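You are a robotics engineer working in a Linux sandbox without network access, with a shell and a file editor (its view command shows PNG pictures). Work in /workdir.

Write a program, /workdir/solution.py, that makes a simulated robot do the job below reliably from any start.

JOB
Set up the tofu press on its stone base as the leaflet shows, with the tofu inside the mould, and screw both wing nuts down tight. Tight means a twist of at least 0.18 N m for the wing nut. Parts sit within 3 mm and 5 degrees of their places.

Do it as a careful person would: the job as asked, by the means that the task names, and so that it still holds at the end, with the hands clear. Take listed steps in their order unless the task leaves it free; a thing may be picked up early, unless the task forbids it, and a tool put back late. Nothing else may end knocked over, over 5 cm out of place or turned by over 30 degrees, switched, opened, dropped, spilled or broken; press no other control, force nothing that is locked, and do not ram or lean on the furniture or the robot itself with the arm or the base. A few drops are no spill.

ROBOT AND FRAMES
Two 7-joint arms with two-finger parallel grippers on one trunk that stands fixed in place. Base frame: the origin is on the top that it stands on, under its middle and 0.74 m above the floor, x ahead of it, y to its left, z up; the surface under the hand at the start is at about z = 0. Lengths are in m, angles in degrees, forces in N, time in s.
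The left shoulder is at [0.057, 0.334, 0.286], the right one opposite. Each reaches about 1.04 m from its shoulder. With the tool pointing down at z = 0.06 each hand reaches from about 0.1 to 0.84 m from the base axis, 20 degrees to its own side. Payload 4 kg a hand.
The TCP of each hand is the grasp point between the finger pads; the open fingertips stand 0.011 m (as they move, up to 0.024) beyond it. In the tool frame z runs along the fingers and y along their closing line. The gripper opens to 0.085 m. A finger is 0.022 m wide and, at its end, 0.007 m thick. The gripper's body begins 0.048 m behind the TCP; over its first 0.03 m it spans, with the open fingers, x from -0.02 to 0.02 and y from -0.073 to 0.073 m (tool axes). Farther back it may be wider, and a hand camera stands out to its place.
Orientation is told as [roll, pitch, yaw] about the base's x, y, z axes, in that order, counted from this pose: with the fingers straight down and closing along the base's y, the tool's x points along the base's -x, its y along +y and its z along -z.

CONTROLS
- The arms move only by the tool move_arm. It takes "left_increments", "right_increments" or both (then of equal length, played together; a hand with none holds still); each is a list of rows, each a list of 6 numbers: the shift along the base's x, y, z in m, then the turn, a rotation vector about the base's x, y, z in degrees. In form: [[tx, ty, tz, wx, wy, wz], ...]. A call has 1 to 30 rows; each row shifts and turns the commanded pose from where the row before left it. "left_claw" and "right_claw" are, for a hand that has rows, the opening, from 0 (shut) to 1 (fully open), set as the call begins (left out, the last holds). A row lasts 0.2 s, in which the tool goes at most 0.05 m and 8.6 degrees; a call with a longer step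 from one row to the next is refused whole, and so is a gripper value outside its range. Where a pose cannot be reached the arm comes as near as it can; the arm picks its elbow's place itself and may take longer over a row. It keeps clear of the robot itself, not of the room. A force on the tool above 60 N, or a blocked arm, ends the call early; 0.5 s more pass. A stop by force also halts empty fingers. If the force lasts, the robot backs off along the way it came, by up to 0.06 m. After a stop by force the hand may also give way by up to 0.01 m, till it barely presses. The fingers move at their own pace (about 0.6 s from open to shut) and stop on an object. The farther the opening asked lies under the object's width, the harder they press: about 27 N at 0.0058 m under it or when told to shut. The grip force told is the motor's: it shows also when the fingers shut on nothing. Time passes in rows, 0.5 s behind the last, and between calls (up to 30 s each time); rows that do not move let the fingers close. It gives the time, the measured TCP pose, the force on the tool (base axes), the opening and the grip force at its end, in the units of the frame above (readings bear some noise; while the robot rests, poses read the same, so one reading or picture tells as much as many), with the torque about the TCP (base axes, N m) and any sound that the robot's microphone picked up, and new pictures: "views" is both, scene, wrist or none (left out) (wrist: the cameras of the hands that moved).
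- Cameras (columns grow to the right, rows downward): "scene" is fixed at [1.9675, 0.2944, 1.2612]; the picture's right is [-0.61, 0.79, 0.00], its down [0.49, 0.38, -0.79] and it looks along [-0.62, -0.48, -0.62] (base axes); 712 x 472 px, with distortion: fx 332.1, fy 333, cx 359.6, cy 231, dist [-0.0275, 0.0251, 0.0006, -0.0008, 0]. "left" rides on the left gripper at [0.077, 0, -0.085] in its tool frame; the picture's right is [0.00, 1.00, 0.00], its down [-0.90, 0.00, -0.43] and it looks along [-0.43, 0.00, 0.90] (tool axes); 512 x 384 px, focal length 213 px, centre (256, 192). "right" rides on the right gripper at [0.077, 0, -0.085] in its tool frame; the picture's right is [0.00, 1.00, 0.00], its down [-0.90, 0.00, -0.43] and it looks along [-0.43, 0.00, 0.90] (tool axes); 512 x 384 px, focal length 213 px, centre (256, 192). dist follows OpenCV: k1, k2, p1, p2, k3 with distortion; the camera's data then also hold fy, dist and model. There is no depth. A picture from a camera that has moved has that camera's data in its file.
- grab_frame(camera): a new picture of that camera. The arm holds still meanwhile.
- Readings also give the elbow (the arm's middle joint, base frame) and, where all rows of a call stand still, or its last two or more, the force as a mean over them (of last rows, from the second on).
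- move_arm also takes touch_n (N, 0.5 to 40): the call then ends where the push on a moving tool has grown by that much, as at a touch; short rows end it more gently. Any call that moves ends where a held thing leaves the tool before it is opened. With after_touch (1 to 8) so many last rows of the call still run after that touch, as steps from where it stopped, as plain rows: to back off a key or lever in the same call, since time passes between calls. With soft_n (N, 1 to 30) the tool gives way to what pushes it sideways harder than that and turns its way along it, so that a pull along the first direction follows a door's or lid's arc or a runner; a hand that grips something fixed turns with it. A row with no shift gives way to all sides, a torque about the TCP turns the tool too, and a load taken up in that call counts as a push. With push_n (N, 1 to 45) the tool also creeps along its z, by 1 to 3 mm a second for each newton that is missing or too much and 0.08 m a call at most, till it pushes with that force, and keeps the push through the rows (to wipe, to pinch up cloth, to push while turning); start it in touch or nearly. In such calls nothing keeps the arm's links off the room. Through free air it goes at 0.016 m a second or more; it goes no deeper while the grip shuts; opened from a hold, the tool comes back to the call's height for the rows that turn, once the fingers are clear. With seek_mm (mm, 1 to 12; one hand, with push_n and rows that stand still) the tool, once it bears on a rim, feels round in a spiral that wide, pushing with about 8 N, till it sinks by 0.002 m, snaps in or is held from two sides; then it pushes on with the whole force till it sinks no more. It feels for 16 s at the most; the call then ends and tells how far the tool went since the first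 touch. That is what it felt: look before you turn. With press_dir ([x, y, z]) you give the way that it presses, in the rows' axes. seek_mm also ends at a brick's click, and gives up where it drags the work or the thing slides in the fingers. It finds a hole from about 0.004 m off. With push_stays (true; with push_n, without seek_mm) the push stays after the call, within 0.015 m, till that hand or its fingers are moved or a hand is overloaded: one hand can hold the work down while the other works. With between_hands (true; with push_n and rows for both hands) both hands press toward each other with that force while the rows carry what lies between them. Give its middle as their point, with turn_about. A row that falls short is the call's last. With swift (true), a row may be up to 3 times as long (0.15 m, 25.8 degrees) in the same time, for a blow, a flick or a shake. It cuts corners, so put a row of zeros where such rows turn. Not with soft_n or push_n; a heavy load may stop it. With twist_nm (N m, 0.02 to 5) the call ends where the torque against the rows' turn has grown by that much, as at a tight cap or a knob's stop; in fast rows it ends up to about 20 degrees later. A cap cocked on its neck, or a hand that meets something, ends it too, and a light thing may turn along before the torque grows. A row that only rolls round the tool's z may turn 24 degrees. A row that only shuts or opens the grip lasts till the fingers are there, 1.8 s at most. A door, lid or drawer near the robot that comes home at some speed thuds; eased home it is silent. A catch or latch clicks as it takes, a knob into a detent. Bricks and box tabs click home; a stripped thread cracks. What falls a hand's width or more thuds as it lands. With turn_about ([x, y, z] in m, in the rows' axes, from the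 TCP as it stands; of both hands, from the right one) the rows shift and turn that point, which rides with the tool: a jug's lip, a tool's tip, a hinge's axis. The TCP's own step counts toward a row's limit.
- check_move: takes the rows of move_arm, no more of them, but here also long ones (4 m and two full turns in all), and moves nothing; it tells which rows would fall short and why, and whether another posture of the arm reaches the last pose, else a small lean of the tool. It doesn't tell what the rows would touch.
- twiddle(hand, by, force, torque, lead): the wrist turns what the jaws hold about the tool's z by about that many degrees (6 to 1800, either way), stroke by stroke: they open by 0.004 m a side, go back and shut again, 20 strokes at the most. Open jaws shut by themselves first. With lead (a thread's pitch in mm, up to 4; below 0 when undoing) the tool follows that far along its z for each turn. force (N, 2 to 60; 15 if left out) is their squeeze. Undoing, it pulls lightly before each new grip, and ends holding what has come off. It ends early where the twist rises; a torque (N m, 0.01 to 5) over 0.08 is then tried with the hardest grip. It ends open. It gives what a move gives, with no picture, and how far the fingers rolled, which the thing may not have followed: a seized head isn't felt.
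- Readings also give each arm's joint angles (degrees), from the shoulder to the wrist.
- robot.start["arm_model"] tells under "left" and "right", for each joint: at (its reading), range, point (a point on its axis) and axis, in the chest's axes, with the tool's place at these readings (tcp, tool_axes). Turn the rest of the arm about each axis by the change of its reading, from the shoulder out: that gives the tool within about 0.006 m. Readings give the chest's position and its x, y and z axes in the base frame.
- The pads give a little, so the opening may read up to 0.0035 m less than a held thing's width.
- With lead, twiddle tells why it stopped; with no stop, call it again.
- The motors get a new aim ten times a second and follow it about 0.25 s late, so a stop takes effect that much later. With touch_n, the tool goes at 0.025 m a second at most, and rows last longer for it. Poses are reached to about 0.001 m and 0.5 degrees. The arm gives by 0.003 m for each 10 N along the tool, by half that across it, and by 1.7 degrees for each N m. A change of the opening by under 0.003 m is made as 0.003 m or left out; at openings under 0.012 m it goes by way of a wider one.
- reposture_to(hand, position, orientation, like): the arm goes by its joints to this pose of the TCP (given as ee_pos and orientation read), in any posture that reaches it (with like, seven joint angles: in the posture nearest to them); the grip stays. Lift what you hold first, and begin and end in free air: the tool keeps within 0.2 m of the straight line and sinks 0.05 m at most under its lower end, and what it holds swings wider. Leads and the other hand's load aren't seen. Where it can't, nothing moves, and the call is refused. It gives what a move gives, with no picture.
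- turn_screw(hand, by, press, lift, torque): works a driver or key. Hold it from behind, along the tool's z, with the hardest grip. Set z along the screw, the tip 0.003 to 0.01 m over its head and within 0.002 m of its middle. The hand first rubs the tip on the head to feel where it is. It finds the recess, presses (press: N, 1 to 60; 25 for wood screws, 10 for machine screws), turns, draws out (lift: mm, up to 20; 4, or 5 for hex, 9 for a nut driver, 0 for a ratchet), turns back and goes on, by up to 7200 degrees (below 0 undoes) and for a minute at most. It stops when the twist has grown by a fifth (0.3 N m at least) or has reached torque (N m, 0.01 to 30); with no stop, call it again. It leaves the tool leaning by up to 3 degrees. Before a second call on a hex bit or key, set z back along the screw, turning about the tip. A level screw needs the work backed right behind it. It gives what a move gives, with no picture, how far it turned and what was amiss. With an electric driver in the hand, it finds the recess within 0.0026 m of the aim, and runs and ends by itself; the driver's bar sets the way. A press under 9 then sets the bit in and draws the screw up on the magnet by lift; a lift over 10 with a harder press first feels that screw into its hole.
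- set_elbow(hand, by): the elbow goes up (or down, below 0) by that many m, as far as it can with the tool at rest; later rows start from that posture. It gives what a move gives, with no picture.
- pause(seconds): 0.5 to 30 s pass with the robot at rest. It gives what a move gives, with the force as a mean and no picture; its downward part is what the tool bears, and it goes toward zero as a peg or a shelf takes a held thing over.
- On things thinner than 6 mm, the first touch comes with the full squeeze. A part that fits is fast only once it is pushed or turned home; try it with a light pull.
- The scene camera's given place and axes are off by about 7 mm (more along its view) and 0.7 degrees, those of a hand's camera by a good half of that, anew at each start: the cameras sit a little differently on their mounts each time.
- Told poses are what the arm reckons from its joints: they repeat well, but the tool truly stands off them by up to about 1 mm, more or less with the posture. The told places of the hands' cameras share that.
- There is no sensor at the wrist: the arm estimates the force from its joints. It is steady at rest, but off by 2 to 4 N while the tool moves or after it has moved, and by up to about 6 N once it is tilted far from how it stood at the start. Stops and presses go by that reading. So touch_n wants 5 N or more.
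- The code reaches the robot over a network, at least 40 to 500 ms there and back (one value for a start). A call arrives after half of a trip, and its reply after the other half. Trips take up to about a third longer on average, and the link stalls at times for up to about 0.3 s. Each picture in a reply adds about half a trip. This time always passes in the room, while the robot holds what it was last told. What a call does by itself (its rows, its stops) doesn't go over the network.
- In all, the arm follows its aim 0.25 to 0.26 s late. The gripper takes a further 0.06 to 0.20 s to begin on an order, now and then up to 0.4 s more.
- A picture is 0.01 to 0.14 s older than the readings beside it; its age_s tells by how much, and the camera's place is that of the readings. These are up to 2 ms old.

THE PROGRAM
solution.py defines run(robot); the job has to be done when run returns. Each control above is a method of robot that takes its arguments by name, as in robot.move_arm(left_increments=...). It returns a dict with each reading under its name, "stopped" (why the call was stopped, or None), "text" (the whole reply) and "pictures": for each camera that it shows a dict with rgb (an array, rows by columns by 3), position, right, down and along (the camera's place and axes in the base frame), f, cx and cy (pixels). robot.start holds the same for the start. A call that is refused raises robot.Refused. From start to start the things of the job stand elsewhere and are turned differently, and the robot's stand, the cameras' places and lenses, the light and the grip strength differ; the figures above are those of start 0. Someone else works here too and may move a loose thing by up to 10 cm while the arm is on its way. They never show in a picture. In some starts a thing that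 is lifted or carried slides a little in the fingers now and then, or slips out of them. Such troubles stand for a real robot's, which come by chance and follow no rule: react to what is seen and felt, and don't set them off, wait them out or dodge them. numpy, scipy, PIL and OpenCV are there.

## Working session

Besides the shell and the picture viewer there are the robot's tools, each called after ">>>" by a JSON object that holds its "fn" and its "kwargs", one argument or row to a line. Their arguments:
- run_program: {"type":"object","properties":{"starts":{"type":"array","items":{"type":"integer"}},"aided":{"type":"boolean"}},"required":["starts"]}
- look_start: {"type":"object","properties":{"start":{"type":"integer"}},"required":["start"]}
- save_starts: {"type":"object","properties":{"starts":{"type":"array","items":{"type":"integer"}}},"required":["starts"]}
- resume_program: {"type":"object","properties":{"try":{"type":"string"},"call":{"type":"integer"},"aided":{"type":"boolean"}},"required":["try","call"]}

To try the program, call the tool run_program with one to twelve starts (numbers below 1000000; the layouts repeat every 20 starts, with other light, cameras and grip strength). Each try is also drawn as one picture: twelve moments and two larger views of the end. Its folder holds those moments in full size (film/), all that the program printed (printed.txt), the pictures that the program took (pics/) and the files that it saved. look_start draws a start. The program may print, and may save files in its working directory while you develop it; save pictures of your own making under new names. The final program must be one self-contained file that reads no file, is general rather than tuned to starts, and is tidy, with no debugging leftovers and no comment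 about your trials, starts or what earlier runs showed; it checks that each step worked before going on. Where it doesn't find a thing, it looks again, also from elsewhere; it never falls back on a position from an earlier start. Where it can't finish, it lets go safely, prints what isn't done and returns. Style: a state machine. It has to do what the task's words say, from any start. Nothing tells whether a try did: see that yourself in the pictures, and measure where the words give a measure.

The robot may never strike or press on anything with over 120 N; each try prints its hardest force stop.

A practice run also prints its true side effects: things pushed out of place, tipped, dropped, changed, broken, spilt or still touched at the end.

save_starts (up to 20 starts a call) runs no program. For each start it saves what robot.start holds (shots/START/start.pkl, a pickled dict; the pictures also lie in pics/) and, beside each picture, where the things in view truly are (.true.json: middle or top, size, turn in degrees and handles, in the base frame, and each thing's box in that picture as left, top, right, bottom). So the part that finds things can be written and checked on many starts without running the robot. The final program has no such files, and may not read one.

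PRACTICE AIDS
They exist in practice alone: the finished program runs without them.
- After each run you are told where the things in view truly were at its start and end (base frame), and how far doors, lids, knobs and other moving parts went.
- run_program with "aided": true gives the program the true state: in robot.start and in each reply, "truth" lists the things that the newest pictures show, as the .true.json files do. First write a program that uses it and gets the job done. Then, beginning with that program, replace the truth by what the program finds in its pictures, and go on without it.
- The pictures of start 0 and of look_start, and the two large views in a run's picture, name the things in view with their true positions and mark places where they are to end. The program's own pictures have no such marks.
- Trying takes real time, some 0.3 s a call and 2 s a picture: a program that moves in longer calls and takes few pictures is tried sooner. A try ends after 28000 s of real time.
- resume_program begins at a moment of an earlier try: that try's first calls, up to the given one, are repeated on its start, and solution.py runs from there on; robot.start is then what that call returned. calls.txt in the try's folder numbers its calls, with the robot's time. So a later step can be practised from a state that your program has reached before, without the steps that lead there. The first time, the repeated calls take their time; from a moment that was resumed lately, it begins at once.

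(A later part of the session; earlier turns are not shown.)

```bash
cd /workdir && cat src/e_arm.py src/f_bench.py
```

```text
# ---------------------------------------------------------------- the arms

class Trouble(Exception):
    """A step did not work as it should."""


class Lost(Trouble):
    """The part has to be searched for."""


class Displaced(Trouble):
    """The press has to be searched for."""


def hand_rotation(yaw, lean=0.0):
    """Fingers down, the hand leaning away from its camera's side by lean degrees."""
    return turn(Z, yaw) @ turn(Y, lean) @ TOOL_DOWN


def split_yaw(rotation):
    """A hand's rotation as its yaw about the upright and the tilt that goes before it."""
    _, _, z, w = Rotation.from_matrix(rotation @ TOOL_DOWN).as_quat()
    yaw = np.degrees(2 * np.arctan2(z, w))
    return yaw, Rotation.from_matrix(turn(Z, -yaw) @ rotation @ TOOL_DOWN).as_rotvec()


def rows_through(poses):
    twists = [twist_between(a, b) for a, b in zip(poses, poses[1:])]
    return [[*map(float, twist[:3]), *map(float, np.degrees(twist[3:]))] for twist in twists]


class Arm:
    UPPER_ARM, FOREARM, HAND = 0.4208, 0.3143, 0.3095
    ROWS_PER_CALL = 30

    def __init__(self, robot, name):
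        self.robot, self.name = robot, name
        self.side = 1 if name == "left" else -1
        self.shoulder = np.array([0.057, 0.334 * self.side, 0.286])
        self.mount = CAMERA
        self.outline_margin = 8 * MM
        self.grey = np.ones(3)
        self.offsets = [np.zeros(3)]
        self.read(robot.start)

    def read(self, reply):
        def value(key):
            return np.array(reply[f"{self.name}_{key}"], float)
        self.told = value("ee_pos")
        rotation = Rotation.from_euler("xyz", value("orientation"), degrees=True).as_matrix() @ TOOL_DOWN
        self.pose = pose(self.told + np.median(self.offsets, axis=0), rotation)
        self.force, self.moment = value("ft_force"), value("moment")
        self.opening = float(np.clip(value("grip_width") / MM, 0, FULL_OPENING))
        self.squeeze = float(value("grasp_force"))
        swivel, *_, forearm_roll, pitch, hand_roll = value("joint angles")
        self.is_tangled = abs(swivel) > 75 or abs(forearm_roll) > 110 or pitch < 0
        self.joints = value("joint angles")  #DBG
        self.wrist_roll = hand_roll + forearm_roll * np.cos(np.radians(pitch))

    def look(self):
        """Takes a picture. The camera's told place is the steadier reading of where the hand is."""
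        view = View(self.robot.grab_frame(camera=self.name)["pictures"][self.name], self)
        self.offsets = self.offsets[-8:] + [view.told[:3, 3] - self.told]
        self.pose = view.told
        return view

    def play(self, rows, opening=None, **options):
        """Runs rows, in as many calls as they need. Returns why they were cut short, or None."""
        if opening is not None:
            options[f"{self.name}_claw"] = float(np.clip(opening / FULL_OPENING, 0, 1))
        for first in range(0, len(rows), self.ROWS_PER_CALL):
            options[f"{self.name}_increments"] = rows[first:first + self.ROWS_PER_CALL]
            reply = self.robot.move_arm(**options)
            self.read(reply)
            if reply["stopped"]:
                return reply["stopped"]
        return None

    def set_opening(self, opening):
        self.play([[0.0] * 6], opening)

    def easy_yaw(self, place):
        """The yaw at which the wrist is in the middle of its travel: the camera faces away from the shoulder."""
        return heading(place[:3, 3] - self.shoulder) + 180 * self.side

    def wrist_strain(self, place):
        return wrap(split_yaw(place[:3, :3])[0] - self.easy_yaw(place))

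    def route(self, waypoints, stride=0.035, swing=7.0, start=None):
        """Poses a row apart from here through the waypoints, turning the way round that the wrist allows."""
        poses = [self.pose if start is None else start]
        yaw, tilt = split_yaw(poses[0][:3, :3])
        about = self.easy_yaw(poses[0])
        if gap(poses[0], self.pose)[1] < 5:
            about -= self.side * self.wrist_roll
        yaw = about + wrap(yaw - about)
        for goal in waypoints:
            origin, goal_tilt = poses[-1][:3, 3], split_yaw(goal[:3, :3])[1]
            spin = self.easy_yaw(goal) + self.wrist_strain(goal) - yaw
            if gap(poses[-1], goal)[1] < 20:
                spin = wrap(spin)
            angle = abs(spin) + np.degrees(np.linalg.norm(goal_tilt - tilt))
            count = max(1, int(np.ceil(max(np.linalg.norm(goal[:3, 3] - origin) / stride, angle / swing))))
            for share in np.arange(1, count + 1) / count:
                leaning = Rotation.from_rotvec(tilt + share * (goal_tilt - tilt)).as_matrix()
                poses.append(pose(origin + share * (goal[:3, 3] - origin),
                                  turn(Z, yaw + share * spin) @ leaning @ TOOL_DOWN))
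            yaw, tilt = yaw + spin, goal_tilt
        return poses

    def slack(self, place):
        """How many degrees the joints stay short of their ends at a pose of the hand, with the elbow up."""
        axis = place[:3, 2]
        wrist = place[:3, 3] - self.HAND * axis - self.shoulder
        distance = np.linalg.norm(wrist)
        bend = (distance ** 2 - self.UPPER_ARM ** 2 - self.FOREARM ** 2) / (2 * self.UPPER_ARM * self.FOREARM)
        if abs(bend) >= 1:
            return -90.0
        outward = wrist / distance
        along = (distance ** 2 + self.UPPER_ARM ** 2 - self.FOREARM ** 2) / (2 * distance)
        elbow = along * outward + np.sqrt(self.UPPER_ARM ** 2 - along ** 2) * unit(Z - outward * outward[2])
        forearm = unit(wrist - elbow)
        sideways = unit(forearm - axis * (forearm @ axis))
        hinges = unit(np.cross([elbow, forearm], [forearm, axis]))
        cosines = bend, hinges[0] @ hinges[1], forearm @ axis, sideways @ place[:3, 0]
        bend, flip, pitch, roll = np.degrees(np.arccos(np.clip(cosines, -1, 1)))
        return min(2 * (145 - bend), bend - 10, 120 - flip, 117 - pitch, (165 - roll) / 2)

    def can_reach(self, waypoints):
        rows = rows_through(self.route(waypoints, stride=0.4, swing=60))[:self.ROWS_PER_CALL]
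        return "fall short" not in self.robot.check_move(**{f"{self.name}_increments": rows})["text"]

    def go(self, *waypoints, opening=None, stride=0.035, swing=7.0):
        """Moves through free air, and checks that the hand got there."""
        stopped = self.play(rows_through(self.route(waypoints, stride, swing)), opening)
        if stopped and "left the tool" in stopped and len(waypoints) == 1:
            stopped = self.play(rows_through(self.route(waypoints, stride, swing)))
        distance, angle = gap(self.pose, waypoints[-1])
        if stopped or distance > 6 * MM or angle > 3:
            raise Trouble(f"the {self.name} hand did not reach its goal ({stopped or 'out of reach'})")

    def change_posture(self, place, joints):
        angles = Rotation.from_matrix(place[:3, :3] @ TOOL_DOWN).as_euler("xyz", degrees=True)
        self.read(self.robot.reposture_to(hand=self.name, position=place[:3, 3].tolist(), orientation=angles.tolist(),
                                          like=joints))

    def feel(self, goal, touch=6.0, stride=0.004):
        """Moves slowly toward goal. Returns whether it met something on the way."""
        return self.play(rows_through(self.route([goal], stride, 3.0)), touch_n=touch) is not None

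    def turn_about_z(self, degrees, twist, about=(0, 0)):
        """Turns about an upright that stands so far beside the TCP. Returns whether that twist (N m) came up."""
        axis = pose(self.pose[:3, 3] + (about[0], about[1], 0))
        angles = np.linspace(0, degrees, int(abs(degrees) / 3) + 2)
        poses = [axis @ flat_pose(0, 0, 0, angle) @ inverse(axis) @ self.pose for angle in angles]
        return self.play(rows_through(poses), twist_nm=twist) is not None


def viewing_pose(target, yaw, slant, distance, roll=0, above=0):
    """The hand's pose whose camera sees target, above its axis by so many degrees, from slant degrees off upright."""
    sight = hand_rotation(yaw, CAMERA_TILT - slant) @ CAMERA[:3, :3] @ turn(Z, roll)
    return pose(target - distance * sight[:, 2], sight @ turn(X, -above)) @ inverse(CAMERA)


# ---------------------------------------------------------------- what is known of the table

Look = namedtuple("Look", "redness yellowness brightness")
ANY = (-9, 9)
GREY, WOOD = Look((-0.1, 0.12), (-0.15, 0.16), (0.5, 9)), Look((0.12, 0.6), (0.12, 0.7), ANY)
LOOKS = {"base": Look(ANY, ANY, ANY), "tofu": GREY, "leaflet": Look((-0.1, 0.2), (-0.15, 0.24), (0.7, 9)),
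         "tray": Look(ANY, ANY, (0, 0.65))}

STANDS = {"long board": [("rack", 0)], "short board": [("rack", 0)], "crossbar": [("trestle", -70), ("trestle", 70)]}
LYING = turn(X, 90)
RESTS = {"wing nut": [LYING @ turn(Z, NUT_ROLL), LYING @ turn(Z, -NUT_ROLL), LYING, turn(X, NUT_PITCH), np.eye(3)]}
# By how much a part may have rolled over in a fall; the parts that are the same upside down.
ROLLS = {"drain board": (0, 30), "long board": (0, 45, 90, 135, 180), "short board": (0, 45, 90, 135, 180),
         "pressing board": (0, 45, 90, 135, 180), "tofu": (0, 90), "block": (0, 90), "crossbar": (0, 90)}
REVERSIBLE = ("tofu", "block", "crossbar")


def resting(kind, rotation, spot, ground):
    """The pose at which a thing, turned so, lies on the ground with its middle over the spot."""
    shape = model(kind)
    middle = rotation @ shape.centre
    return pose((spot[0] - middle[0], spot[1] - middle[1], ground - (shape.corners @ rotation[2]).min()), rotation)


def rest_poses(kind, spot, ground, rests=None):
    """Poses over a spot in all the ways that the thing can be turned about the upright."""
    step = np.clip(np.degrees(4 * MM / model(kind).radius), 2, 12)
    poses = []
    for rest in rests or RESTS.get(kind, [np.eye(3)]):
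        upright = abs(rest[2, 2]) > 0.99
        yaws = [0] if upright and kind == "block" else np.arange(0, 180 if upright or kind in REVERSIBLE else 360, step)
        poses += [resting(kind, turn(Z, yaw) @ rest, spot, ground) for yaw in yaws]
    return poses


def levelled(place, height):
    return flat_pose(*place[:2, 3], height, heading(place[:3, 0]))


def looks_right(views, thing, scene):
    redness, yellowness, brightness = tint(views, thing, scene)
    if len(redness) < 5:
        return False
    if thing.kind == "wing nut":
        return np.mean(yellowness - 1.5 * redness > 0.3) > 0.2
    ranges = LOOKS.get(thing.kind, WOOD)
    return all(low < np.median(values) < high for values, (low, high) in zip((redness, yellowness, brightness), ranges))


def borne_out(kind):
    """The support above which a close picture counts as showing the thing. Shiny brass shows few of its edges."""
    return 0.4 if kind == "wing nut" else 0.55


def clearance(shape, place, things):
    """About the least gap between a shape and the things or the table; below 0 where they overlap."""
    points = apply(place, np.vstack([shape.points, shape.corners]))
    least = points[:, 2].min()
    for thing in things:
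        near = points[np.linalg.norm(points - thing.centre, axis=1) < thing.shape.radius + 0.03]
        if len(near):
            theirs = apply(inverse(place) @ thing.pose, thing.shape.points[::1 + len(thing.shape.points) // 900])
            least = min(least, -thing.shape.depth(apply(inverse(thing.pose), near)).max(), -shape.depth(theirs).max())
    return least


class Bench:
    """What has been found: furnishings, loose parts, the press (its base and what sits on it), places to avoid."""

    def __init__(self):
        self.furnishings, self.loose, self.press = [], [], []
        self.keep_out = []

    @property
    def things(self):
        return self.furnishings + self.loose + self.press

    @property
    def base(self):
        return self.press[0]

    def others(self, thing):
        return [other for other in self.things if other is not thing]

    def seated(self, kind):
        """Poses of the parts of a kind that sit on the base, in its frame."""
        return [inverse(self.base.pose) @ part.pose for part in self.press if part.kind == kind]

    def ground(self, spot):
        for tray in self.furnishings:
            if tray.kind == "tray" and tray.shape.depth(apply(inverse(tray.pose), [[*spot[:2], 2.5 * MM]]))[0] > 0:
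                return TRAY_FLOOR * MM
        return 0.0

    def is_free(self, shape, place, margin, ignoring, besides=()):
        things = [thing for thing in [*self.things, *self.keep_out, *besides] if thing is not ignoring]
        return clearance(shape, place, things) > margin * MM

    def elbow_room(self, part):
        """A function that tells how far some points stay beside the nearest edge of anything but the part."""
        edges = np.vstack([apply(thing.pose, thing.shape.points) for thing in self.others(part) + self.keep_out])
        tree = cKDTree(edges[:, :2])
        return lambda points: tree.query(points[:, :2])[0].min()

    def detect(self, views, kind, poses, reach, count=4, tumbled=False):
        """Searches the views for a thing not yet known. Returns (support, thing) for the likely finds, best first."""
        finds = []
        for place in search(views, model(kind), poses, reach, count, self.things):
            thing = Thing(kind, place)
            if tumbled:
                settle(views, thing, self.things)
            tilt = 5 if tumbled else 0.5
            fit(views, [Body([thing], (5, 5, 3), (tilt, tilt, 5))], self.things, view_play=RIGID)
            if looks_right(views, thing, self.things) and not (tumbled and self.is_taken(thing)):
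                finds.append((support(views, thing, self.things), thing))
        return sorted(finds, key=lambda find: -find[0])

    def is_taken(self, thing):
        """Whether much of a thing would lie inside other things or under the table."""
        core = apply(thing.pose, thing.shape.core)
        inside = [other.shape.depth(apply(inverse(other.pose), core)) > MM for other in self.others(thing)]
        return np.any(inside + [core[:, 2] < -MM], axis=0).mean() > 0.15

    def find_stray(self, views, kind, spot, reach):
        """Searches around a spot for a part that was moved or fell, however it lies and whatever it lies on."""
        rests = RESTS.get(kind) or [turn(X, roll) for roll in ROLLS[kind]]
        finds = []
        for ground in (0.005, 0.025, 0.05, 0.075, 0.1, 0.125):
            for rest in rests:
                finds += self.detect(views, kind, rest_poses(kind, spot, ground, [rest]), reach, 2, tumbled=True)
                share, part = max(finds, key=lambda find: find[0], default=(0, None))
                note("   stray", ground, share, part and part.centre * 1000, part and part.pose[2, :3], part and TRUTH(views[-1], part))
            if share > borne_out(kind) + 0.2:
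                break
        if share > borne_out(kind) - 0.05:
            if kind in REVERSIBLE and part.pose[2, 2] < 0:
                middle = pose(part.shape.centre)
                part.pose = part.pose @ middle @ pose(rotation=turn(X, 180)) @ inverse(middle)
            self.loose.append(part)
            return part
        return None

    def press_body(self, mm=2.0, degrees=0.5):
        return Body(self.press, (mm, mm, 0.7), (0.08, 0.08, degrees), expected=levelled(self.base.pose, 0))

    def shows_press(self, views, scene):
        """Whether the views bear out the press at its place, by the three of its parts that they show best."""
        return np.mean(sorted(support(views, thing, scene) for thing in self.press)[-3:]) > 0.52

    def follow_press(self, views):
        """Finds the press anew near its last place. Returns whether the views bear it out."""
        poses = [levelled(self.base.pose, 0) @ flat_pose(0, 0, 0, swing) for swing in np.arange(-90, 90, 1.5)]
        before = self.base.pose
        self.press_body().move(twist_between(before, search(views, self.base.shape, poses, 0.13)[0]))
        fit(views, [self.press_body(5, 3)], self.things, reaches=(5, 4, 3, 3, 2, 2))
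        if self.shows_press(views, self.things):
            return True
        self.press_body().move(twist_between(self.base.pose, before))
        return False
```

```bash
cd /workdir && cat src/c_vision.py src/d_search.py
```

```text
# ---------------------------------------------------------------- pictures and the edges in them

class View:
    """A picture from a hand's camera. error is the small twist by which the hand stood off its told pose."""

    def __init__(self, picture, arm):
        self.arm = arm
        self.hand_shape = hand_model(round(arm.opening))
        self.image = cv2.GaussianBlur(np.float32(picture["rgb"]) / 110, (0, 0), 0.6)
        self.focal = picture["f"]
        self.middle = np.array([picture["cx"], picture["cy"]]) - 0.5
        axes = Rotation.from_matrix(np.c_[picture["right"], picture["down"], picture["along"]]).as_matrix()
        self.told = pose(picture["position"], axes) @ inverse(CAMERA)
        self.error = np.zeros(6)

    @property
    def hand(self):
        return twisted(self.told, self.error)

    @property
    def camera(self):
        return self.hand @ self.arm.mount

    def project(self, points):
        local = apply(inverse(self.camera), points)
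        local[:, 2] = np.maximum(local[:, 2], MM)
        return local[:, :2] / local[:, 2:] * self.focal + self.middle, local

    def sample(self, pixels, interpolation=cv2.INTER_LINEAR):
        flat = np.float32(pixels).reshape(len(pixels), -1, 2)
        colours = cv2.remap(self.image, flat, None, interpolation, borderMode=cv2.BORDER_REPLICATE)
        return colours.reshape(*pixels.shape[:-1], 3)

    def in_sight(self, points, others):
        """Which points lie in the picture, hidden neither by the hand nor by the other things."""
        pixels, local = self.project(points)
        height, width = self.image.shape[:2]
        seen = (local[:, 2] > 0.02) & (pixels > 3).all(1) & (pixels < (width - 4, height - 4)).all(1)
        eye = self.camera[:3, 3]
        covers = [(self.hand_shape.solids[2:], self.hand, self.arm.outline_margin)]
        for solids, place, margin in covers + [(other.shape.solids, other.pose, -0.3 * MM) for other in others]:
            back = inverse(place)
            seen[seen] = ~blocked(solids, apply(back, eye), apply(back, points[seen]), margin)
        return seen

    def masked(self, things=(), floor=0.0):
        """The picture with a fourth layer: 0 where the hand shows, or what stands up above floor; 1 elsewhere."""
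        mask = np.pad(np.ones(np.array(self.image.shape[:2]) - 2, np.float32), 1)
        pieces = [apply(self.hand, solid.corners) for solid in self.hand_shape.solids[2:]]
        pieces += [apply(thing.pose, solid.corners) for thing in things for solid in thing.shape.solids]
        for corners in pieces:
            pixels, local = self.project(corners)
            if local[:, 2].max() > 0.02 and corners[:, 2].max() > floor + 14 * MM:
                cv2.fillConvexPoly(mask, cv2.convexHull(np.int32(pixels.clip(-9000, 9000))), 0)
        return np.dstack([np.sqrt(self.image + 0.05), cv2.erode(mask, np.ones((4, 4)))])

    def facing_edges(self, shape, place):
        """Indices of the model's edge points that face the camera and that it does not hide itself."""
        eye = apply(inverse(place), self.camera[:3, 3])
        a, b = (((eye - shape.points) * face).sum(1) > 0 for face in (shape.face_a, shape.face_b))
        facing = np.flatnonzero(np.where(shape.rounded, a != b, a | b))
        return facing[~blocked(shape.solids, eye, shape.points[facing], -0.1 * MM)]

    def visible_edges(self, thing, scene):
        facing = self.facing_edges(thing.shape, thing.pose)
        others = [other for other in scene if other is not thing]
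        return facing[self.in_sight(apply(thing.pose, thing.shape.points[facing]), others)]

    def track(self, thing, chosen, reach):
        """Looks for the picture's edge up to reach pixels to either side of the chosen model points."""
        points = apply(thing.pose, thing.shape.points[chosen])
        pixels, local = self.project(points)
        along = unit(self.project(points + 0.1 * MM * thing.shape.tangents[chosen] @ thing.pose[:3, :3].T)[0] - pixels)
        across = along[:, ::-1] * (-1, 1)
        steps = np.arange(-reach - 1, reach + 1.01, 0.5)
        grid = (pixels[:, None, None] + steps[:, None, None] * across[:, None, None]
                + np.arange(-1.5, 2)[:, None] * along[:, None, None])
        patch = self.sample(grid, cv2.INTER_CUBIC)
        profile = patch.mean(2)
        slope = np.linalg.norm(profile[:, 2:] - profile[:, :-2], axis=2)
        before, here, after = slope[:, :-2], slope[:, 1:-1], slope[:, 2:]
        steps = steps[2:-2]
        lengthwise = np.linalg.norm(patch[:, 2:-2, -1] - patch[:, 2:-2, 0], axis=2) / 3
        strength = (here > before) * (here >= after) * np.maximum(here - 1.5 * lengthwise, 0)
        merit = np.sqrt(strength) * np.exp(-(steps / reach) ** 2)
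        best = np.arange(len(points)), merit.argmax(1)
        bend = np.minimum(before[best] - 2 * here[best] + after[best], -1e-6)
        offset = steps[best[1]] + np.clip((before[best] - after[best]) / bend, -1, 1) / 4
        gradient = np.c_[across, -(across * local[:, :2]).sum(1) / local[:, 2]] * self.focal / local[:, 2:]
        return Edges(points, pixels, along, offset, strength[best], gradient @ self.camera[:3, :3].T)


Edges = namedtuple("Edges", "points pixels along offset strength gradient")


def crowded(tracks):
    """Per track, the edge points that have a parallel neighbour too near to be told apart from it."""
    pixels, along = np.vstack([edges.pixels for edges in tracks]), np.vstack([edges.along for edges in tracks])
    a, b = cKDTree(pixels).query_pairs(4.5, output_type="ndarray").T
    apart = np.abs(((pixels[b] - pixels[a]) * along[a, ::-1] * (-1, 1)).sum(1))
    close = (np.abs((along[a] * along[b]).sum(1)) > 0.95) & (apart > 0.5) & (apart < 2.6)
    marked = np.zeros(len(pixels), bool)
    marked[a[close]] = marked[b[close]] = True
    return np.split(marked, np.cumsum([len(edges.pixels) for edges in tracks])[:-1])


def support(views, thing, scene):
    """The share of a thing's visible edges that the pictures bear out. It is low if little of it can be seen."""
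    hits, facing = [], 0
    for view in views:
        facing += len(view.facing_edges(thing.shape, thing.pose))
        chosen = view.visible_edges(thing, scene)
        if len(chosen):
            edges = view.track(thing, chosen, 3)
            hits += list(np.clip(edges.strength / 0.08, 0, 1) * np.exp(-edges.offset ** 4))
    return sum(hits) / max(len(hits), 0.5 * facing / len(views), 1)


def tint(views, thing, scene):
    """A thing's redness, yellowness and brightness at points all over it, against the grey of the stone."""
    colours = [np.zeros((0, 3))]
    for view in views:
        points = apply(thing.pose, thing.shape.core)
        points = points[view.in_sight(points, [other for other in scene if other is not thing])]
        if len(points):
            colours.append(view.sample(view.project(points)[0]) / view.arm.grey)
    red, green, blue = np.vstack(colours).T + 0.01
    return np.log(red / green), np.log(green / blue), green


# ---------------------------------------------------------------- fitting models to edges

# How far (mm, degrees) a view's pose may give way in a fit.
RIGID, FIRM, LOOSE = (0.01, 0.001), (0.3, 0.03), (2.5, 0.25)


class Body:
    """Things that move as one in a fit. The first is expected at a pose, give or take mm and degrees in axes."""

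    def __init__(self, things, mm, degrees, expected=None, axes=np.eye(3)):
        self.things = things
        self.expected = things[0].pose if expected is None else expected
        self.stiffness = stiffness(mm, degrees, axes)

    def move(self, twist):
        origin = pose(self.things[0].pose[:3, 3])
        change = twisted(origin, twist) @ inverse(origin)
        for thing in self.things:
            thing.pose = change @ thing.pose


def stiffness(mm, degrees, axes=np.eye(3)):
    spread = np.r_[np.ones(3) * mm * MM, np.radians(np.ones(3) * degrees)]
    turned = np.kron(np.eye(2), axes)
    return turned @ np.diag(spread ** -2) @ turned.T


def fit(views, bodies, scene, reaches=(4, 3, 3, 2, 2), view_play=FIRM, calibrate=None):
    """Moves the bodies, the views' errors and, to calibrate it, an arm's camera mount till models and edges agree."""
    unknowns = [*bodies, *views, calibrate]
    slot = {id(unknown): np.arange(6) + 6 * number for number, unknown in enumerate(unknowns)}
    members = [(body, thing) for body in bodies for thing in body.things]
    for round_, reach in enumerate(reaches):
        if round_ in (0, len(reaches) // 2):
            chosen = {(view, thing): view.visible_edges(thing, scene) for view in views for _, thing in members}
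        normal, pull = np.zeros((6 * len(unknowns),) * 2), np.zeros(6 * len(unknowns))

        def hold(unknown, spring, stretch):
            normal[np.ix_(slot[id(unknown)], slot[id(unknown)])] += spring
            pull[slot[id(unknown)]] += spring @ stretch

        for view, play in zip(views, np.broadcast_to(view_play, (len(views), 2))):
            shown = [(body, thing) for body, thing in members if len(chosen[view, thing])]
            tracks = [view.track(thing, chosen[view, thing], reach) for _, thing in shown]
            for (body, _), edges, unclear in zip(shown, tracks, crowded(tracks) if tracks else []):
                weight = (np.minimum(edges.strength / 0.25, 1) ** 2 * np.where(unclear, 0.1, 1)
                          / (1 + (edges.offset / (0.35 * reach)) ** 2) ** 2)
                about = [np.c_[edges.gradient, np.cross(edges.points - origin[:3, 3], edges.gradient)]
                         for origin in (body.things[0].pose, view.hand, view.camera)]
                to_hand = np.kron(np.eye(2), view.hand[:3, :3]) * (view.arm is calibrate)
                jacobian = np.c_[about[0], -about[1], -about[2] @ to_hand]
                columns = np.r_[slot[id(body)], slot[id(view)], slot[id(calibrate)]]
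                normal[np.ix_(columns, columns)] += jacobian.T @ (jacobian * weight[:, None])
                pull[columns] += jacobian.T @ (weight * edges.offset)
            hold(view, stiffness(*play), -view.error)
        for body in bodies:
            hold(body, body.stiffness, twist_between(body.things[0].pose, body.expected))
        hold(calibrate, stiffness(5, 0.5), twist_between(calibrate.mount if calibrate else CAMERA, CAMERA))
        step = np.linalg.solve(normal, pull)
        for body in bodies:
            body.move(step[slot[id(body)]])
        for view in views:
            view.error = view.error + step[slot[id(view)]]
        if calibrate:
            calibrate.mount = twisted(calibrate.mount, step[slot[id(calibrate)]])


# ---------------------------------------------------------------- searching pictures for a thing

def edge_directions(picture, blur=0.7):
    """Two maps of a picture's edges, by their doubled angles. The picture's fourth layer masks them."""
    dx, dy = (cv2.Sobel(picture, cv2.CV_32F, *order)[..., :3] / 8 for order in ((1, 0), (0, 1)))
    doubled = np.array([(dy * dy - dx * dx).sum(2), -2 * (dx * dy).sum(2)])
    size = np.hypot(*doubled) + 1e-9
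    doubled *= picture[..., 3] / (np.sqrt(size) * (np.sqrt(size) + 0.06))
    return [cv2.GaussianBlur(layer, (0, 0), blur) - 0.7 * cv2.GaussianBlur(layer, (0, 0), 3) for layer in doubled]


class Plan:
    """A view redrawn from above on level planes around a spot, as maps of its edges."""

    def __init__(self, view, spot, half_cells, cell, image):
        self.view, self.spot, self.half_cells, self.cell, self.image = view, spot, half_cells, cell, image
        self.maps = {}

    def picture(self, height):
        to_camera = inverse(self.view.camera)
        corner = np.r_[self.spot - self.half_cells * self.cell, height]
        lens = np.array([[self.view.focal, 0, self.view.middle[0]], [0, self.view.focal, self.view.middle[1]], Z])
        homography = lens @ np.c_[to_camera[:3, :2] * self.cell, apply(to_camera, corner)]
        return cv2.warpPerspective(self.image, homography, (2 * self.half_cells + 1,) * 2,
                                   flags=cv2.INTER_LINEAR | cv2.WARP_INVERSE_MAP, borderMode=cv2.BORDER_REPLICATE)

    def edges(self, height):
        if height not in self.maps:
            self.maps[height] = edge_directions(self.picture(height))
        return self.maps[height]


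def search(views, shape, poses, reach, count=1, known=()):
    """Slides each of the poses by up to reach along x and y. Returns the count that fit the views' edges best."""
    spot = poses[0][:2, 3]
    finest = min(np.linalg.norm(view.camera[:3, 3] - poses[0][:3, 3]) / view.focal for view in views)
    cell = max(0.8 * finest, shape.radius / 55)
    slide = int(reach / cell)
    margin = int((2.2 * shape.radius + 0.02) / cell) if shape.radius < 0.05 else int(1.4 * shape.radius / cell)
    floor = max(apply(place, shape.corners)[:, 2].min() for place in poses)
    plans = [Plan(view, spot, slide + margin, cell, view.masked(known, floor)) for view in views]
    scores = np.array([sum(slide_score(plan, shape, place, slide) for plan in plans) for place in poses])
    best = scores.max(0)
    found = []
    for _ in range(count):
        row, column = np.unravel_index(best.argmax(), best.shape)
        shift = np.array([column - slide, row - slide, 0]) * cell
        found.append(shifted(poses[scores[:, row, column].argmax()], shift))
        cv2.circle(best, (int(column), int(row)), int(0.016 / cell), -1e6, -1)
    return found


def slide_score(plan, shape, place, slide):
    """How well the model's edges lie on the plan's edges, for each shift of up to slide cells."""
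    eye = plan.view.camera[:3, 3]
    facing = plan.view.facing_edges(shape, place)
    facing = facing[np.abs(shape.tangents[facing] @ place[2, :3]) < 0.98]
    facing = facing[np.linspace(0, len(facing) - 1, min(len(facing), 120)).astype(int)]
    rays = apply(place, shape.points[facing]) - eye
    tangents = shape.tangents[facing] @ place[:3, :3].T
    angles = 2 * np.arctan2(*(tangents - rays * (tangents[:, 2] / rays[:, 2])[:, None])[:, 1::-1].T)
    layer = np.clip(plan.cell * (eye[2] - place[2, 3]) / (slide * plan.cell + MM), 4 * MM, 0.05)
    heights = np.round((rays[:, 2] + eye[2]) / layer) * layer
    spots = eye[:2] + rays[:, :2] * ((heights - eye[2]) / rays[:, 2])[:, None]
    corners = np.round((spots - plan.spot) / plan.cell).astype(int) + plan.half_cells - slide
    size = 2 * slide + 1
    score = np.zeros((size, size), np.float32)
    for (column, row), height, angle in zip(corners, heights, angles):
        if 0 <= min(column, row) and max(column, row) <= 2 * (plan.half_cells - slide):
            for layer_map, share in zip(plan.edges(round(height, 4)), (np.cos(angle), np.sin(angle))):
                score = cv2.scaleAdd(layer_map[row:row + size, column:column + size], float(share), score)
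    return score / max(len(facing), 1)


def settle(views, thing, known):
    """Tips, turns and lifts a roughly placed thing, in ever smaller steps, to where it fits the views best."""
    for share in (1, 0.5, 0.25):
        middle = pose(thing.centre)
        poses = [twisted(middle, share * np.r_[0, 0, 12 * MM * rise, np.radians((13, 13, 4)) * tips])
                 @ inverse(middle) @ thing.pose for rise, *tips in product((0, -1, 1), repeat=4)]
        thing.pose = search(views, thing.shape, poses, 0.02, known=known)[0]


def edge_score(view, maps, shape, place, chosen, shifts):
    """How well the chosen edge points of a shape lie on the view's edges, summed up, for each of the shifts."""
    points = apply(place, shape.points[chosen])
    ahead = apply(place, shape.points[chosen] + 0.5 * MM * shape.tangents[chosen])
    angles = 2 * np.arctan2(*(view.project(ahead)[0] - view.project(points)[0]).T[::-1])
    pixels = np.float32(view.project((shifts[:, None] + points).reshape(-1, 3))[0]).reshape(len(shifts), -1, 2)
    return sum(cv2.remap(layer, pixels, None, cv2.INTER_LINEAR) @ share
               for layer, share in zip(maps, (np.cos(angles), np.sin(angles))))


def likely_shift(view, things, scene):
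    """The level shift of a few mm that brings the things' edges best onto the view's."""
    shifts = np.array([(x, y, 0) for x, y in product(np.arange(-6, 6.1, 0.5), repeat=2)]) * MM
    maps, scores = edge_directions(view.masked(), 1.0), np.zeros(len(shifts))
    for thing in things:
        chosen = view.visible_edges(thing, scene)
        if len(chosen):
            scores += edge_score(view, maps, thing.shape, thing.pose, chosen, shifts)
    return shifts[np.argmax((scores + 1) / (1 + (shifts ** 2).sum(1) / 0.01 ** 2))]


def likely_slides(views, part, hand, scene, count=3):
    """The likeliest poses of a gripped part that may have slid along the pads and tipped about their closing line."""
    pads = hand @ pose(15 * MM * Z)
    xs, zs = np.arange(-8, 8.1), np.arange(-6, 13.1)
    shifts = np.array([(x, 0, z) for x in xs for z in zs]) * MM @ pads[:3, :3].T
    step = np.degrees(1.4 * MM / part.shape.radius)
    tips = [pads @ pose(rotation=turn(Y, step * steps)) @ inverse(pads) for steps in range(-12, 13)]
    scores = np.zeros((len(tips), len(shifts)))
    for view in views:
        maps = edge_directions(view.masked(), 1.0)
        chosen = view.visible_edges(part, scene)
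        chosen = chosen[::1 + len(chosen) // 200]
        for score, tip in zip(scores, tips if len(chosen) else []):
            score += edge_score(view, maps, part.shape, tip @ part.pose, chosen, shifts) / len(chosen)
    tops = maximum_filter(scores.reshape(len(tips), len(xs), len(zs)), 3).reshape(scores.shape)
    best = np.unravel_index(np.argsort(-scores * (scores == tops), axis=None)[:count], scores.shape)
    return [pose(shifts[shift]) @ tips[tip] @ part.pose for tip, shift in zip(*best)]


def find_in_hand(views, part, hand, scene):
    """Fits a gripped part anew, preferring the pose that it was thought to have. Returns whether it has slid."""
    fits = []
    for place in [part.pose] + likely_slides(views, part, hand, scene):
        part.pose = place
        fit(views, [Body([part], 1.2, (1.5, 3, 2), axes=hand[:3, :3])], scene, (3, 3, 2, 2), RIGID)
        fits.append((np.mean([support([view], part, scene) for view in views]) + (0 if fits else 0.06), part.pose))
    best = np.argmax([merit for merit, _ in fits])
    note("   slides", np.array([merit for merit, _ in fits])) if best else None
    part.pose = fits[best][1]
    return best > 0
```

```bash
cd /workdir && cat src/a_geom.py src/b_models.py; cat dev/dbg.py; cat X s n
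```

```text
from collections import namedtuple
from contextlib import suppress
from functools import cache
from itertools import permutations, product

import cv2
import numpy as np
from scipy.ndimage import maximum_filter
from scipy.spatial import ConvexHull, cKDTree
from scipy.spatial.transform import Rotation

MM = 0.001
X, Y, Z = np.eye(3)


# ---------------------------------------------------------------- rigid poses

def pose(position=(0, 0, 0), rotation=None):
    T = np.eye(4)
    T[:3, 3] = position
    if rotation is not None:
        T[:3, :3] = rotation
    return T


def turn(axis, degrees):
    return Rotation.from_rotvec(np.asarray(axis, float) * degrees, degrees=True).as_matrix()


def flat_pose(x, y, z, yaw=0.0):
    return pose((x, y, z), turn(Z, yaw))


def inverse(T):
    return np.linalg.inv(T)


def apply(T, points):
    return np.asarray(points, float) @ T[:3, :3].T + T[:3, 3]


def shifted(T, shift):
    return pose(T[:3, 3] + shift, T[:3, :3])


def twisted(T, twist):
    """T moved by a shift and a rotation vector (radians) about its own origin, both in the outer axes."""
    return pose(T[:3, 3] + twist[:3], Rotation.from_rotvec(twist[3:]).as_matrix() @ T[:3, :3])


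def twist_between(A, B):
    return np.r_[B[:3, 3] - A[:3, 3], Rotation.from_matrix(B[:3, :3] @ A[:3, :3].T).as_rotvec()]


def gap(A, B):
    """Distance in metres and angle in degrees between two poses."""
    twist = twist_between(A, B)
    return np.linalg.norm(twist[:3]), np.degrees(np.linalg.norm(twist[3:]))


def heading(vector):
    return np.degrees(np.arctan2(vector[1], vector[0]))


def wrap(degrees, period=360.0):
    return (degrees + period / 2) % period - period / 2


def unit(vector):
    return vector / np.linalg.norm(vector, axis=-1, keepdims=True)


# ---------------------------------------------------------------- solid models (sizes in mm)

class Solid:
    """A convex piece: its corners, bounding planes and edges with their two face normals."""

    def __init__(self, corners):
        self.corners = np.array(corners, float) * MM
        hull = ConvexHull(self.corners)
        _, first = np.unique(hull.equations.round(6), axis=0, return_index=True)
        self.planes = hull.equations[first]
        self.centre = self.corners.mean(0)
        self.radius = np.linalg.norm(self.corners - self.centre, axis=1).max()
        self.edges = []
        for face, neighbours in enumerate(hull.neighbors):
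            for other in neighbours[neighbours > face]:
                a, b = hull.equations[face, :3], hull.equations[other, :3]
                if a @ b < 0.99999:
                    ends = np.intersect1d(hull.simplices[face], hull.simplices[other])
                    self.edges.append((*self.corners[ends], a, b))

    def depth(self, points):
        """How far points lie inside (below 0 outside)."""
        return -(points @ self.planes[:, :3].T + self.planes[:, 3]).max(1)

    def blocks(self, eye, points, margin):
        """Whether the solid, grown by margin, cuts the lines of sight from eye to points."""
        outside = self.planes[:, :3] @ eye + self.planes[:, 3] - margin
        rate = (points - eye) @ self.planes[:, :3].T
        rate[np.abs(rate) < 1e-12] = 1e-12
        crossing = -outside / rate
        enter = np.where(rate < 0, crossing, 0).max(1)
        leave = np.where(rate > 0, crossing, 1).min(1)
        return np.maximum(enter, 0) < np.minimum(leave, 1)


def box(xs, ys, zs):
    return Solid([(x, y, z) for x in xs for y in ys for z in zs])


def span(size, middle=0.0):
    return middle - size / 2, middle + size / 2


def circle(diameter, x=0.0, y=0.0, sides=24):
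    angles = np.arange(sides) * 2 * np.pi / sides
    return np.c_[x + diameter / 2 * np.cos(angles), y + diameter / 2 * np.sin(angles)]


def cylinder(diameter, zs, x=0.0, y=0.0):
    return Solid([(*point, z) for point in circle(diameter, x, y) for z in zs])


def plate(outline, ys):
    return Solid([(x, y, z) for x, z in outline for y in ys])


class Shape:
    """A union of solids, with points along its real edges (or an outline's). Holes are (diameter, x, z, facing)."""

    def __init__(self, solids, holes=(), spacing=3.0, outline=None):
        self.solids = solids
        self.corners = np.vstack([solid.corners for solid in solids])
        self.centre = (self.corners.min(0) + self.corners.max(0)) / 2
        self.radius = np.linalg.norm(self.corners - self.centre, axis=1).max()
        self.core = np.vstack([solid.centre + share * (solid.corners[::1 + len(solid.corners) // 16] - solid.centre)
                               for solid in solids for share in (0.4, 0.7)])
        edges = outline.edges if outline else [edge for solid in solids for edge in solid.edges]
        samples = self._sample(edges, spacing)
        samples = samples[self._is_crease(samples)]
        rims = []
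        for diameter, x, z, facing in holes:
            ring = np.c_[circle(diameter, x, sides=16), np.full(16, z)] * MM
            rims += [(a, b, Z * facing, np.zeros(3)) for a, b in zip(ring, np.roll(ring, 1, 0))]
        if rims:
            samples = np.vstack([samples, self._sample(rims, spacing)])
        self.points, self.tangents, self.face_a, self.face_b = np.hsplit(samples, 4)
        self.rounded = (self.face_a * self.face_b).sum(1) > 0.95

    @staticmethod
    def _sample(edges, spacing):
        rows = []
        for start, end, face_a, face_b in edges:
            count = max(1, round(np.linalg.norm(end - start) / (spacing * MM)))
            for share in (np.arange(count) + 0.5) / count:
                rows.append(np.r_[start + share * (end - start), unit(end - start), face_a, face_b])
        return np.array(rows)

    def _is_crease(self, samples):
        """False where the union is flat across the edge of one of its pieces, or buries it."""
        points, tangents, face_a, _ = np.hsplit(samples, 4)
        across = np.cross(tangents, face_a)
        filled = sum(self.depth(points + 0.05 * MM * (np.cos(angle) * face_a + np.sin(angle) * across)) > 0
                     for angle in np.radians(np.arange(2.5, 360, 5)))
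        return (filled != 36) & (filled < 70)

    def depth(self, points):
        return np.max([solid.depth(points) for solid in self.solids], axis=0)


def blocked(solids, eye, points, margin):
    """Whether any of the solids, but for one that the eye is in, hides the points from the eye."""
    hidden = np.zeros(len(points), bool)
    rays = points - eye
    lengths = (rays * rays).sum(1)
    for solid in solids:
        to_centre = solid.centre - eye
        share = np.clip(rays @ to_centre / lengths, 0, 1)
        miss = to_centre @ to_centre - 2 * share * (rays @ to_centre) + share ** 2 * lengths
        near = np.flatnonzero((miss < (solid.radius + 2 * abs(margin)) ** 2) & ~hidden)
        if len(near) and solid.depth(eye[None])[0] < 0:
            hidden[near] = solid.blocks(eye, points[near], margin)
    return hidden


# ---------------------------------------------------------------- the things of the job
# Each model has its origin under its middle, x along its length and z up as it is used.

SIGNS = (-1, 1)
STUD_X, STUD_TOP, SHOULDER, BAR_TOP, PITCH = 104, 153, 121, 135, 1.25
RECESS_FLOOR, PLATE_TOP, SLAT_TOP = 22, 8, 16
TRAY_FLOOR, TRAY_RIM = 5, 13
NUT_SPAN, NUT_ROLL, NUT_PITCH = 43.8, 18, 122
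WING = [(7, 3), (14.5, 5.8), (21.8, 13.5), (21.6, 19.5), (19, 23), (12.5, 22), (7, 12.5)]


def model_base():
    solids = [box(span(250), span(150), (0, RECESS_FLOOR))]
    for end in SIGNS:
        solids += [box((85.5 * end, 125 * end), span(150), (RECESS_FLOOR, 28)),
                   cylinder(20, (28, 29.5), STUD_X * end),
                   cylinder(14, (28, SHOULDER), STUD_X * end),
                   cylinder(8, (SHOULDER, STUD_TOP), STUD_X * end)]
        solids += [box((8.5 * end, 85.5 * end), (57.5 * side, 75 * side), (RECESS_FLOOR, 28)) for side in SIGNS]
    return Shape(solids, spacing=4)


def model_drain():
    solids = [box(span(168), span(112), (0, PLATE_TOP))]
    solids += [box(span(79), (40 * side, 53.7 * side), (PLATE_TOP, 28)) for side in SIGNS]
    solids += [box((75.2 * end, 83 * end), span(84), (PLATE_TOP, 20)) for end in SIGNS]
    solids += [box(span(11, 14.5 * slat), span(56), (PLATE_TOP, SLAT_TOP)) for slat in range(-3, 4)]
    return Shape(solids, spacing=4)


def model_lapped_board(length, slot, whole, slotted):
    """A mould board: whole and slotted are the heights of its plain and its slotted half."""
    solids = [box(span(length), span(10), whole), box(span(2 * slot[0]), span(10), slotted)]
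    return Shape(solids + [box((slot[1] * end, length / 2 * end), span(10), slotted) for end in SIGNS])


@cache
def model_tofu(width=52):
    return Shape([box(span(93.4), span(width - 0.6), (0, 35.5))])


def model_nut():
    hub = Solid([(*point, z) for diameter, z in ((17.6, 0), (15.5, 13)) for point in circle(diameter)])
    wings = [plate([(x * side, z) for x, z in WING], span(3)) for side in SIGNS]
    return Shape([hub] + wings, holes=[(8.4, 0, 13, 1), (8.4, 0, 0, -1)], spacing=1.5)


def model_tray():
    solids = [box(span(260), span(320), (0, TRAY_FLOOR))]
    for side in SIGNS:
        solids += [box((122 * side, 130 * side), span(320), (TRAY_FLOOR, TRAY_RIM)),
                   box(span(244), (152 * side, 160 * side), (TRAY_FLOOR, TRAY_RIM))]
    return Shape(solids, spacing=6, outline=box(span(260), span(320), (0, TRAY_RIM)))


def model_leaflet():
    profile = ((-97, 0), (-91, 0), (58, 265), (52, 265))
    return Shape([Solid([(x, y, z) for x in span(420) for y, z in profile])], spacing=8)


MODELS = {
    "base": model_base,
    "drain board": model_drain,
    "tofu": model_tofu,
    "long board": lambda: model_lapped_board(148, (49.2, 60.8), (0, 30), (30, 60)),
    "short board": lambda: model_lapped_board(106, (28.3, 39.7), (30.5, 60), (0, 30.5)),
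    "pressing board": lambda: Shape([box(span(97), span(55), (0, 10)), cylinder(15, (10, 37))]),
    "block": lambda: Shape([cylinder(42, (0, 36))], holes=[(17, 0, 36, 1), (17, 0, 0, -1)]),
    "crossbar": lambda: Shape([box(span(236), span(28), (0, 14))],
                              holes=[(9.2, STUD_X * end, z, up) for end in SIGNS for z, up in ((14, 1), (0, -1))]),
    "wing nut": model_nut,
    "tray": model_tray,
    "leaflet": model_leaflet,
    "rack": lambda: Shape([box(span(64), span(28), (0, 12))], spacing=6),
    "trestle": lambda: Shape([box(span(12), span(48), (0, 8))], spacing=6),
    "surroundings": lambda: Shape([box(span(900), span(400), (0, 80))], spacing=30),
}


@cache
def model(kind):
    return MODELS[kind]()


class Thing:
    def __init__(self, kind, place=None, shape=None):
        self.kind = kind
        self.shape = shape or model(kind)
        self.pose = place
        self.failed_grips = []

    @property
    def centre(self):
        return apply(self.pose, self.shape.centre)


# ---------------------------------------------------------------- the hand, in its tool frame

FULL_OPENING = 85
TOOL_DOWN = np.diag([-1.0, 1.0, -1.0])
CAMERA_TILT = 25.47
CAMERA = pose((0.077, 0, -0.085), turn(Y, -CAMERA_TILT) @ turn(Z, 90))


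def finger_reach(opening):
    """How far the fingertips stand beyond the TCP (mm): they swing forward on their links as they close."""
    return np.sqrt(57.5 ** 2 - (opening / 2 - 5.5) ** 2) - 33


@cache
def hand_model(opening):
    """Camera, wrist, palm, links and fingers at an opening in whole mm."""
    tip, half = finger_reach(opening), opening / 2
    swing = (tip - 11) / 13.5
    profiles = [(22, [(half, tip), (half + 7, tip), (half + 7, tip - 38), (half, tip - 38)]),
                (14, [(half + 4, tip - 3), (half + 11, tip - 6), (half + 14, tip - 40), (half + 4, tip - 40)]),
                (39, [(half + 2, tip - 41), (half + 9, tip - 38), (half + 14, tip - 44), (20, -82), (8, -78)]),
                (27, [(half + 8, tip - 44), (half + 30, tip - 46), (69 - 7 * swing, 24 * swing - 88), (31, -90)])]
    solids = [box((30, 105), span(56), (-135, -72)),
              Solid([(*point, z) for point in circle(120, sides=8) for z in (-150, -370)]),
              box(span(76), span(84), (-150, -76)),
              box(span(32), span(84), (-78, -50))]
    solids += [Solid([(x, y * side, z) for x in span(width) for y, z in profile])
               for width, profile in profiles for side in SIGNS]
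    return Shape(solids, spacing=6)


import pickle as _pickle, time as _time
np.set_printoptions(precision=2, suppress=True, linewidth=200)
import os, copy
_LOG, _OUT, _ROBOT, _JOB, _SNAP = [], [], [], [], {}
def _snap():
    j = _JOB[0]; b = j.bench
    _SNAP[_ROBOT[0].n] = copy.deepcopy(dict(todo=j.todo, arm=j.arms.index(j.arm), arms=[(a.mount, a.grey, a.offsets) for a in j.arms],
        bench={k: [(t.kind, t.pose) for t in getattr(b, k)] for k in ('furnishings', 'loose', 'press', 'keep_out')}))
def _restore(j, spy):
    n, s = _pickle.load(open('/workdir/resume.pkl', 'rb')); spy.n = n
    j.todo = s['todo']; j.arm = j.arms[s['arm']]; j.uncalibrated = []
    for a, (a.mount, a.grey, a.offsets) in zip(j.arms, s['arms']): a.outline_margin = 1.5 * MM
    for k, L in s['bench'].items(): setattr(j.bench, k, [Thing(*t) for t in L])
def note(*a):
    if a[0] == 'next_part': _snap()
    _OUT.append('%4d ' % _ROBOT[0].n + ' '.join('%.2f' % x if isinstance(x, float) else str(x) for x in a).replace('np.float64',''))
def record(view, things):
    _LOG.append(dict(n=view.n, hand=view.arm.name, camera=view.camera, told=view.told, error=view.error, mount=view.arm.mount, things=[(t.kind, t.pose.copy()) for t in things]))
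_NAMES={'stone press base':'base','drain board':'drain board','block of tofu':'tofu','pressing board':'pressing board','round pressure block':'block','press crossbar':'crossbar','long mould board':'long board','short mould board':'short board','wing nut':'wing nut'}
def TRUTH(view, part):
    T = [t for t in (_ROBOT[0].pics[view.n][2] or []) if _NAMES.get(t['name']) == part.kind]
    if not T: return ''
    t = min(T, key=lambda t: np.linalg.norm(t['centre'] - part.centre))
    return 'T%s/%d' % (np.int32(np.round((t['centre'] - part.centre) * 1000)), t['tilt'])
class _Spy:
    def __init__(s, robot):
        s.r = robot; s.Refused = robot.Refused; s.start = robot.start; s.n = 0; s.pics = {}; s.last = robot.start
    def __getattr__(s, name):
        def call(**k):
            s.n += 1
            o = getattr(s.r, name)(**k)
            if name == 'grab_frame':
                s.pics[s.n] = (k['camera'], o['pictures'][k['camera']], o.get('truth'), {a: b for a, b in s.last.items() if a not in ('pictures', 'text', 'arm_model', 'truth')})
            elif name == 'check_move':
                if 'short' in o['text']: note('   check:', o['text'][:200])
            else:
                s.last = o
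                if o['stopped'] and 'as much as was asked' not in o['stopped']: note('   stop:', o['stopped'])
                for line in o['text'].split('\n'):
                    if 'sound' in line or 'heard' in line: note('   SOUND', line)
            return o
        return call
_init = View.__init__
def _view_init(self, picture, arm):
    _init(self, picture, arm); self.n = _ROBOT[0].n
View.__init__ = _view_init
_print = print
def print(*a):
    note('PRINT', *a); _print(_ROBOT[0].n, *a)
_run = run
def run(robot):
    spy = _Spy(robot); _ROBOT[:] = [spy]; t0 = _time.process_time()
    try:
        _JOB.append(Job(spy))
        if os.path.exists('/workdir/resume.pkl') and robot.start['time'] > 1:
            _restore(_JOB[0], spy)
        _JOB[0].run()
    finally:
        note('cpu', _time.process_time() - t0)
        open('notes.txt', 'w').write('\n'.join(_OUT) + '\n')
        _pickle.dump((spy.pics, _LOG), open('log.pkl', 'wb')); _pickle.dump(_SNAP, open('snap.pkl', 'wb'))
next_part|carry|release|inspect |plan [a-z]|pick [a-z]|examine [a-z]|recover|screw|try_again|lower 
#!/bin/bash
# ./s RUN : one-line summaries of troubles per start
for d in $(ls -d /workdir/runs/$1_* | sort -V); do echo "== $(basename $d) $(grep -ac INSPECT $d/notes.txt) insp, $(grep -ac check: $d/notes.txt) chk, $(grep -ac UNTANGLE $d/notes.txt) unt, $(grep -ac RISE $d/notes.txt) rise, $(grep -ac ' slides ' $d/notes.txt) slid, $(grep -ac ' nudge ' $d/notes.txt) nudge, blocked: $(awk '/^ *[0-9]+ lower/{k=$3$4} /BLOCKED/{gsub(/[^a-z]/,"",k); printf "%s:%d ",substr(k,1,5),$3}' $d/notes.txt) $(grep -a -c 'finish' $d/notes.txt) fin"; grep -aE "PRINT|SOUND|DROPPED|Error" $d/notes.txt | sed -E 's/ +/ /g; s/PRINT //' | cut -c1-${2:-110} | head -${3:-8}; grep -a -A22 Traceback $d/printed.txt | tail -3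; done
#!/bin/bash
# ./n run [from to] [grep -v pattern]: compact notes
d=$(ls -d /workdir/runs/$1* | tail -1)
awk -v a=${2:-0} -v b=${3:-99999} '$1+0>=a && $1+0<=b' $d/notes.txt | sed -E "s/ +/ /g; s/\[ /[/g; s/ \]/]/g; s/\['//; s/'\]//" | grep -Ev "${4:-^$}" | cut -c1-170
```

```bash
cd /workdir && cp -r src dev/src_v4 && ./s 032 120 5
```

```text
== 032_start0 11 insp, 3 chk, 1 unt, 1 rise, 2 slid, 0 nudge, blocked: wingn:29  1 fin
 945 The press is set up and both nuts are tight.
== 032_start1 11 insp, 0 chk, 0 unt, 0 rise, 1 slid, 0 nudge, blocked:  1 fin
 905 The press is set up and both nuts are tight.
== 032_start3 8 insp, 0 chk, 0 unt, 0 rise, 12 slid, 0 nudge, blocked: cross:8 cross:8 cross:9 cross:11 cross:14 cross:14 cross:32 cross:32 cross:8 cross:19 cross:32 cross:32  1 fin
 671 crossbar: it does not go home
 683 crossbar: the press is no longer where it was seen
 742 crossbar: it does not go home
 763 crossbar: it does not go home
 784 crossbar: the press is no longer where it was seen
== 032_start6 14 insp, 0 chk, 0 unt, 0 rise, 20 slid, 0 nudge, blocked: longb:10  1 fin
 504 pressing board: it does not sit in its place
 510 pressing board: it is not where it was seen
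 568 pressing board: it does not sit in its place
 617 pressing board: it does not sit in its place
 669 pressing board: it does not sit in its place
== 032_start8 10 insp, 0 chk, 1 unt, 1 rise, 1 slid, 10 nudge, blocked:  1 fin
 65 drain board: the fingers met something
 801 wing nut: no grip is free
 807 wing nut: no grip is free
 813 wing nut: no grip is free
 819 wing nut: no grip is free
== 032_start13 11 insp, 5 chk, 3 unt, 3 rise, 1 slid, 0 nudge, blocked: wingn:12 wingn:12 wingn:12 wingn:12 wingn:12 wingn:12  1 fin
 439 pressing board: it is not where it was seen
 779 wing nut: it does not go home
1106 The press is set up and both nuts are tight.
== 032_start14 11 insp, 14 chk, 3 unt, 5 rise, 2 slid, 0 nudge, blocked: cross:7 cross:7 wingn:10  1 fin
 463 short board: the left hand did not reach its goal (out of reach)
 923 wing nut: the left arm finds no way to its goal
 943 wing nut: the left arm finds no way to its goal
1050 wing nut: it does not stay on the stud
1158 The press is set up and both nuts are tight.
== 032_start15 10 insp, 84 chk, 10 unt, 20 rise, 3 slid, 0 nudge, blocked:  1 fin
 814 wing nut: the left arm finds no way to its goal
 835 wing nut: the left arm finds no way to its goal
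 856 wing nut: the left arm finds no way to its goal
 877 wing nut: the left arm finds no way to its goal
 898 wing nut: the left arm finds no way to its goal
== 032_start16 0 insp, 0 chk, 0 unt, 0 rise, 9 slid, 0 nudge, blocked:  1 fin
 63 drain board: it is no longer where it was seen
 90 drain board: the press is no longer where it was seen
 115 drain board: the press is no longer where it was seen
 140 drain board: the press is no longer where it was seen
 165 drain board: the press is no longer where it was seen
== 032_start17 9 insp, 81 chk, 9 unt, 18 rise, 0 slid, 1 nudge, blocked: cross:7 cross:7  1 fin
 613 wing nut: the right arm finds no way to its goal
 633 wing nut: the right arm finds no way to its goal
 653 wing nut: the right arm finds no way to its goal
 673 wing nut: the right arm finds no way to its goal
 693 wing nut: the right arm finds no way to its goal
== 032_start18 11 insp, 7 chk, 2 unt, 3 rise, 2 slid, 0 nudge, blocked:  1 fin
 485 pressing board: it is not where it was seen
 673 wing nut: the left hand did not reach its goal (stopped in row 14 (left hand): the held thing left the tool; the co
1002 The press is set up and both nuts are tight.
== 032_start19 11 insp, 0 chk, 1 unt, 1 rise, 6 slid, 0 nudge, blocked: longb:10  1 fin
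 71 drain board: the right hand did not reach its goal (stopped in row 6 (right hand): the held thing left the tool; the
 283 long board: it slipped out of the fingers
 405 short board: the press is no longer where it was seen
 466 short board: the press is no longer where it was seen
1095 The press is set up and both nuts are tight.
```

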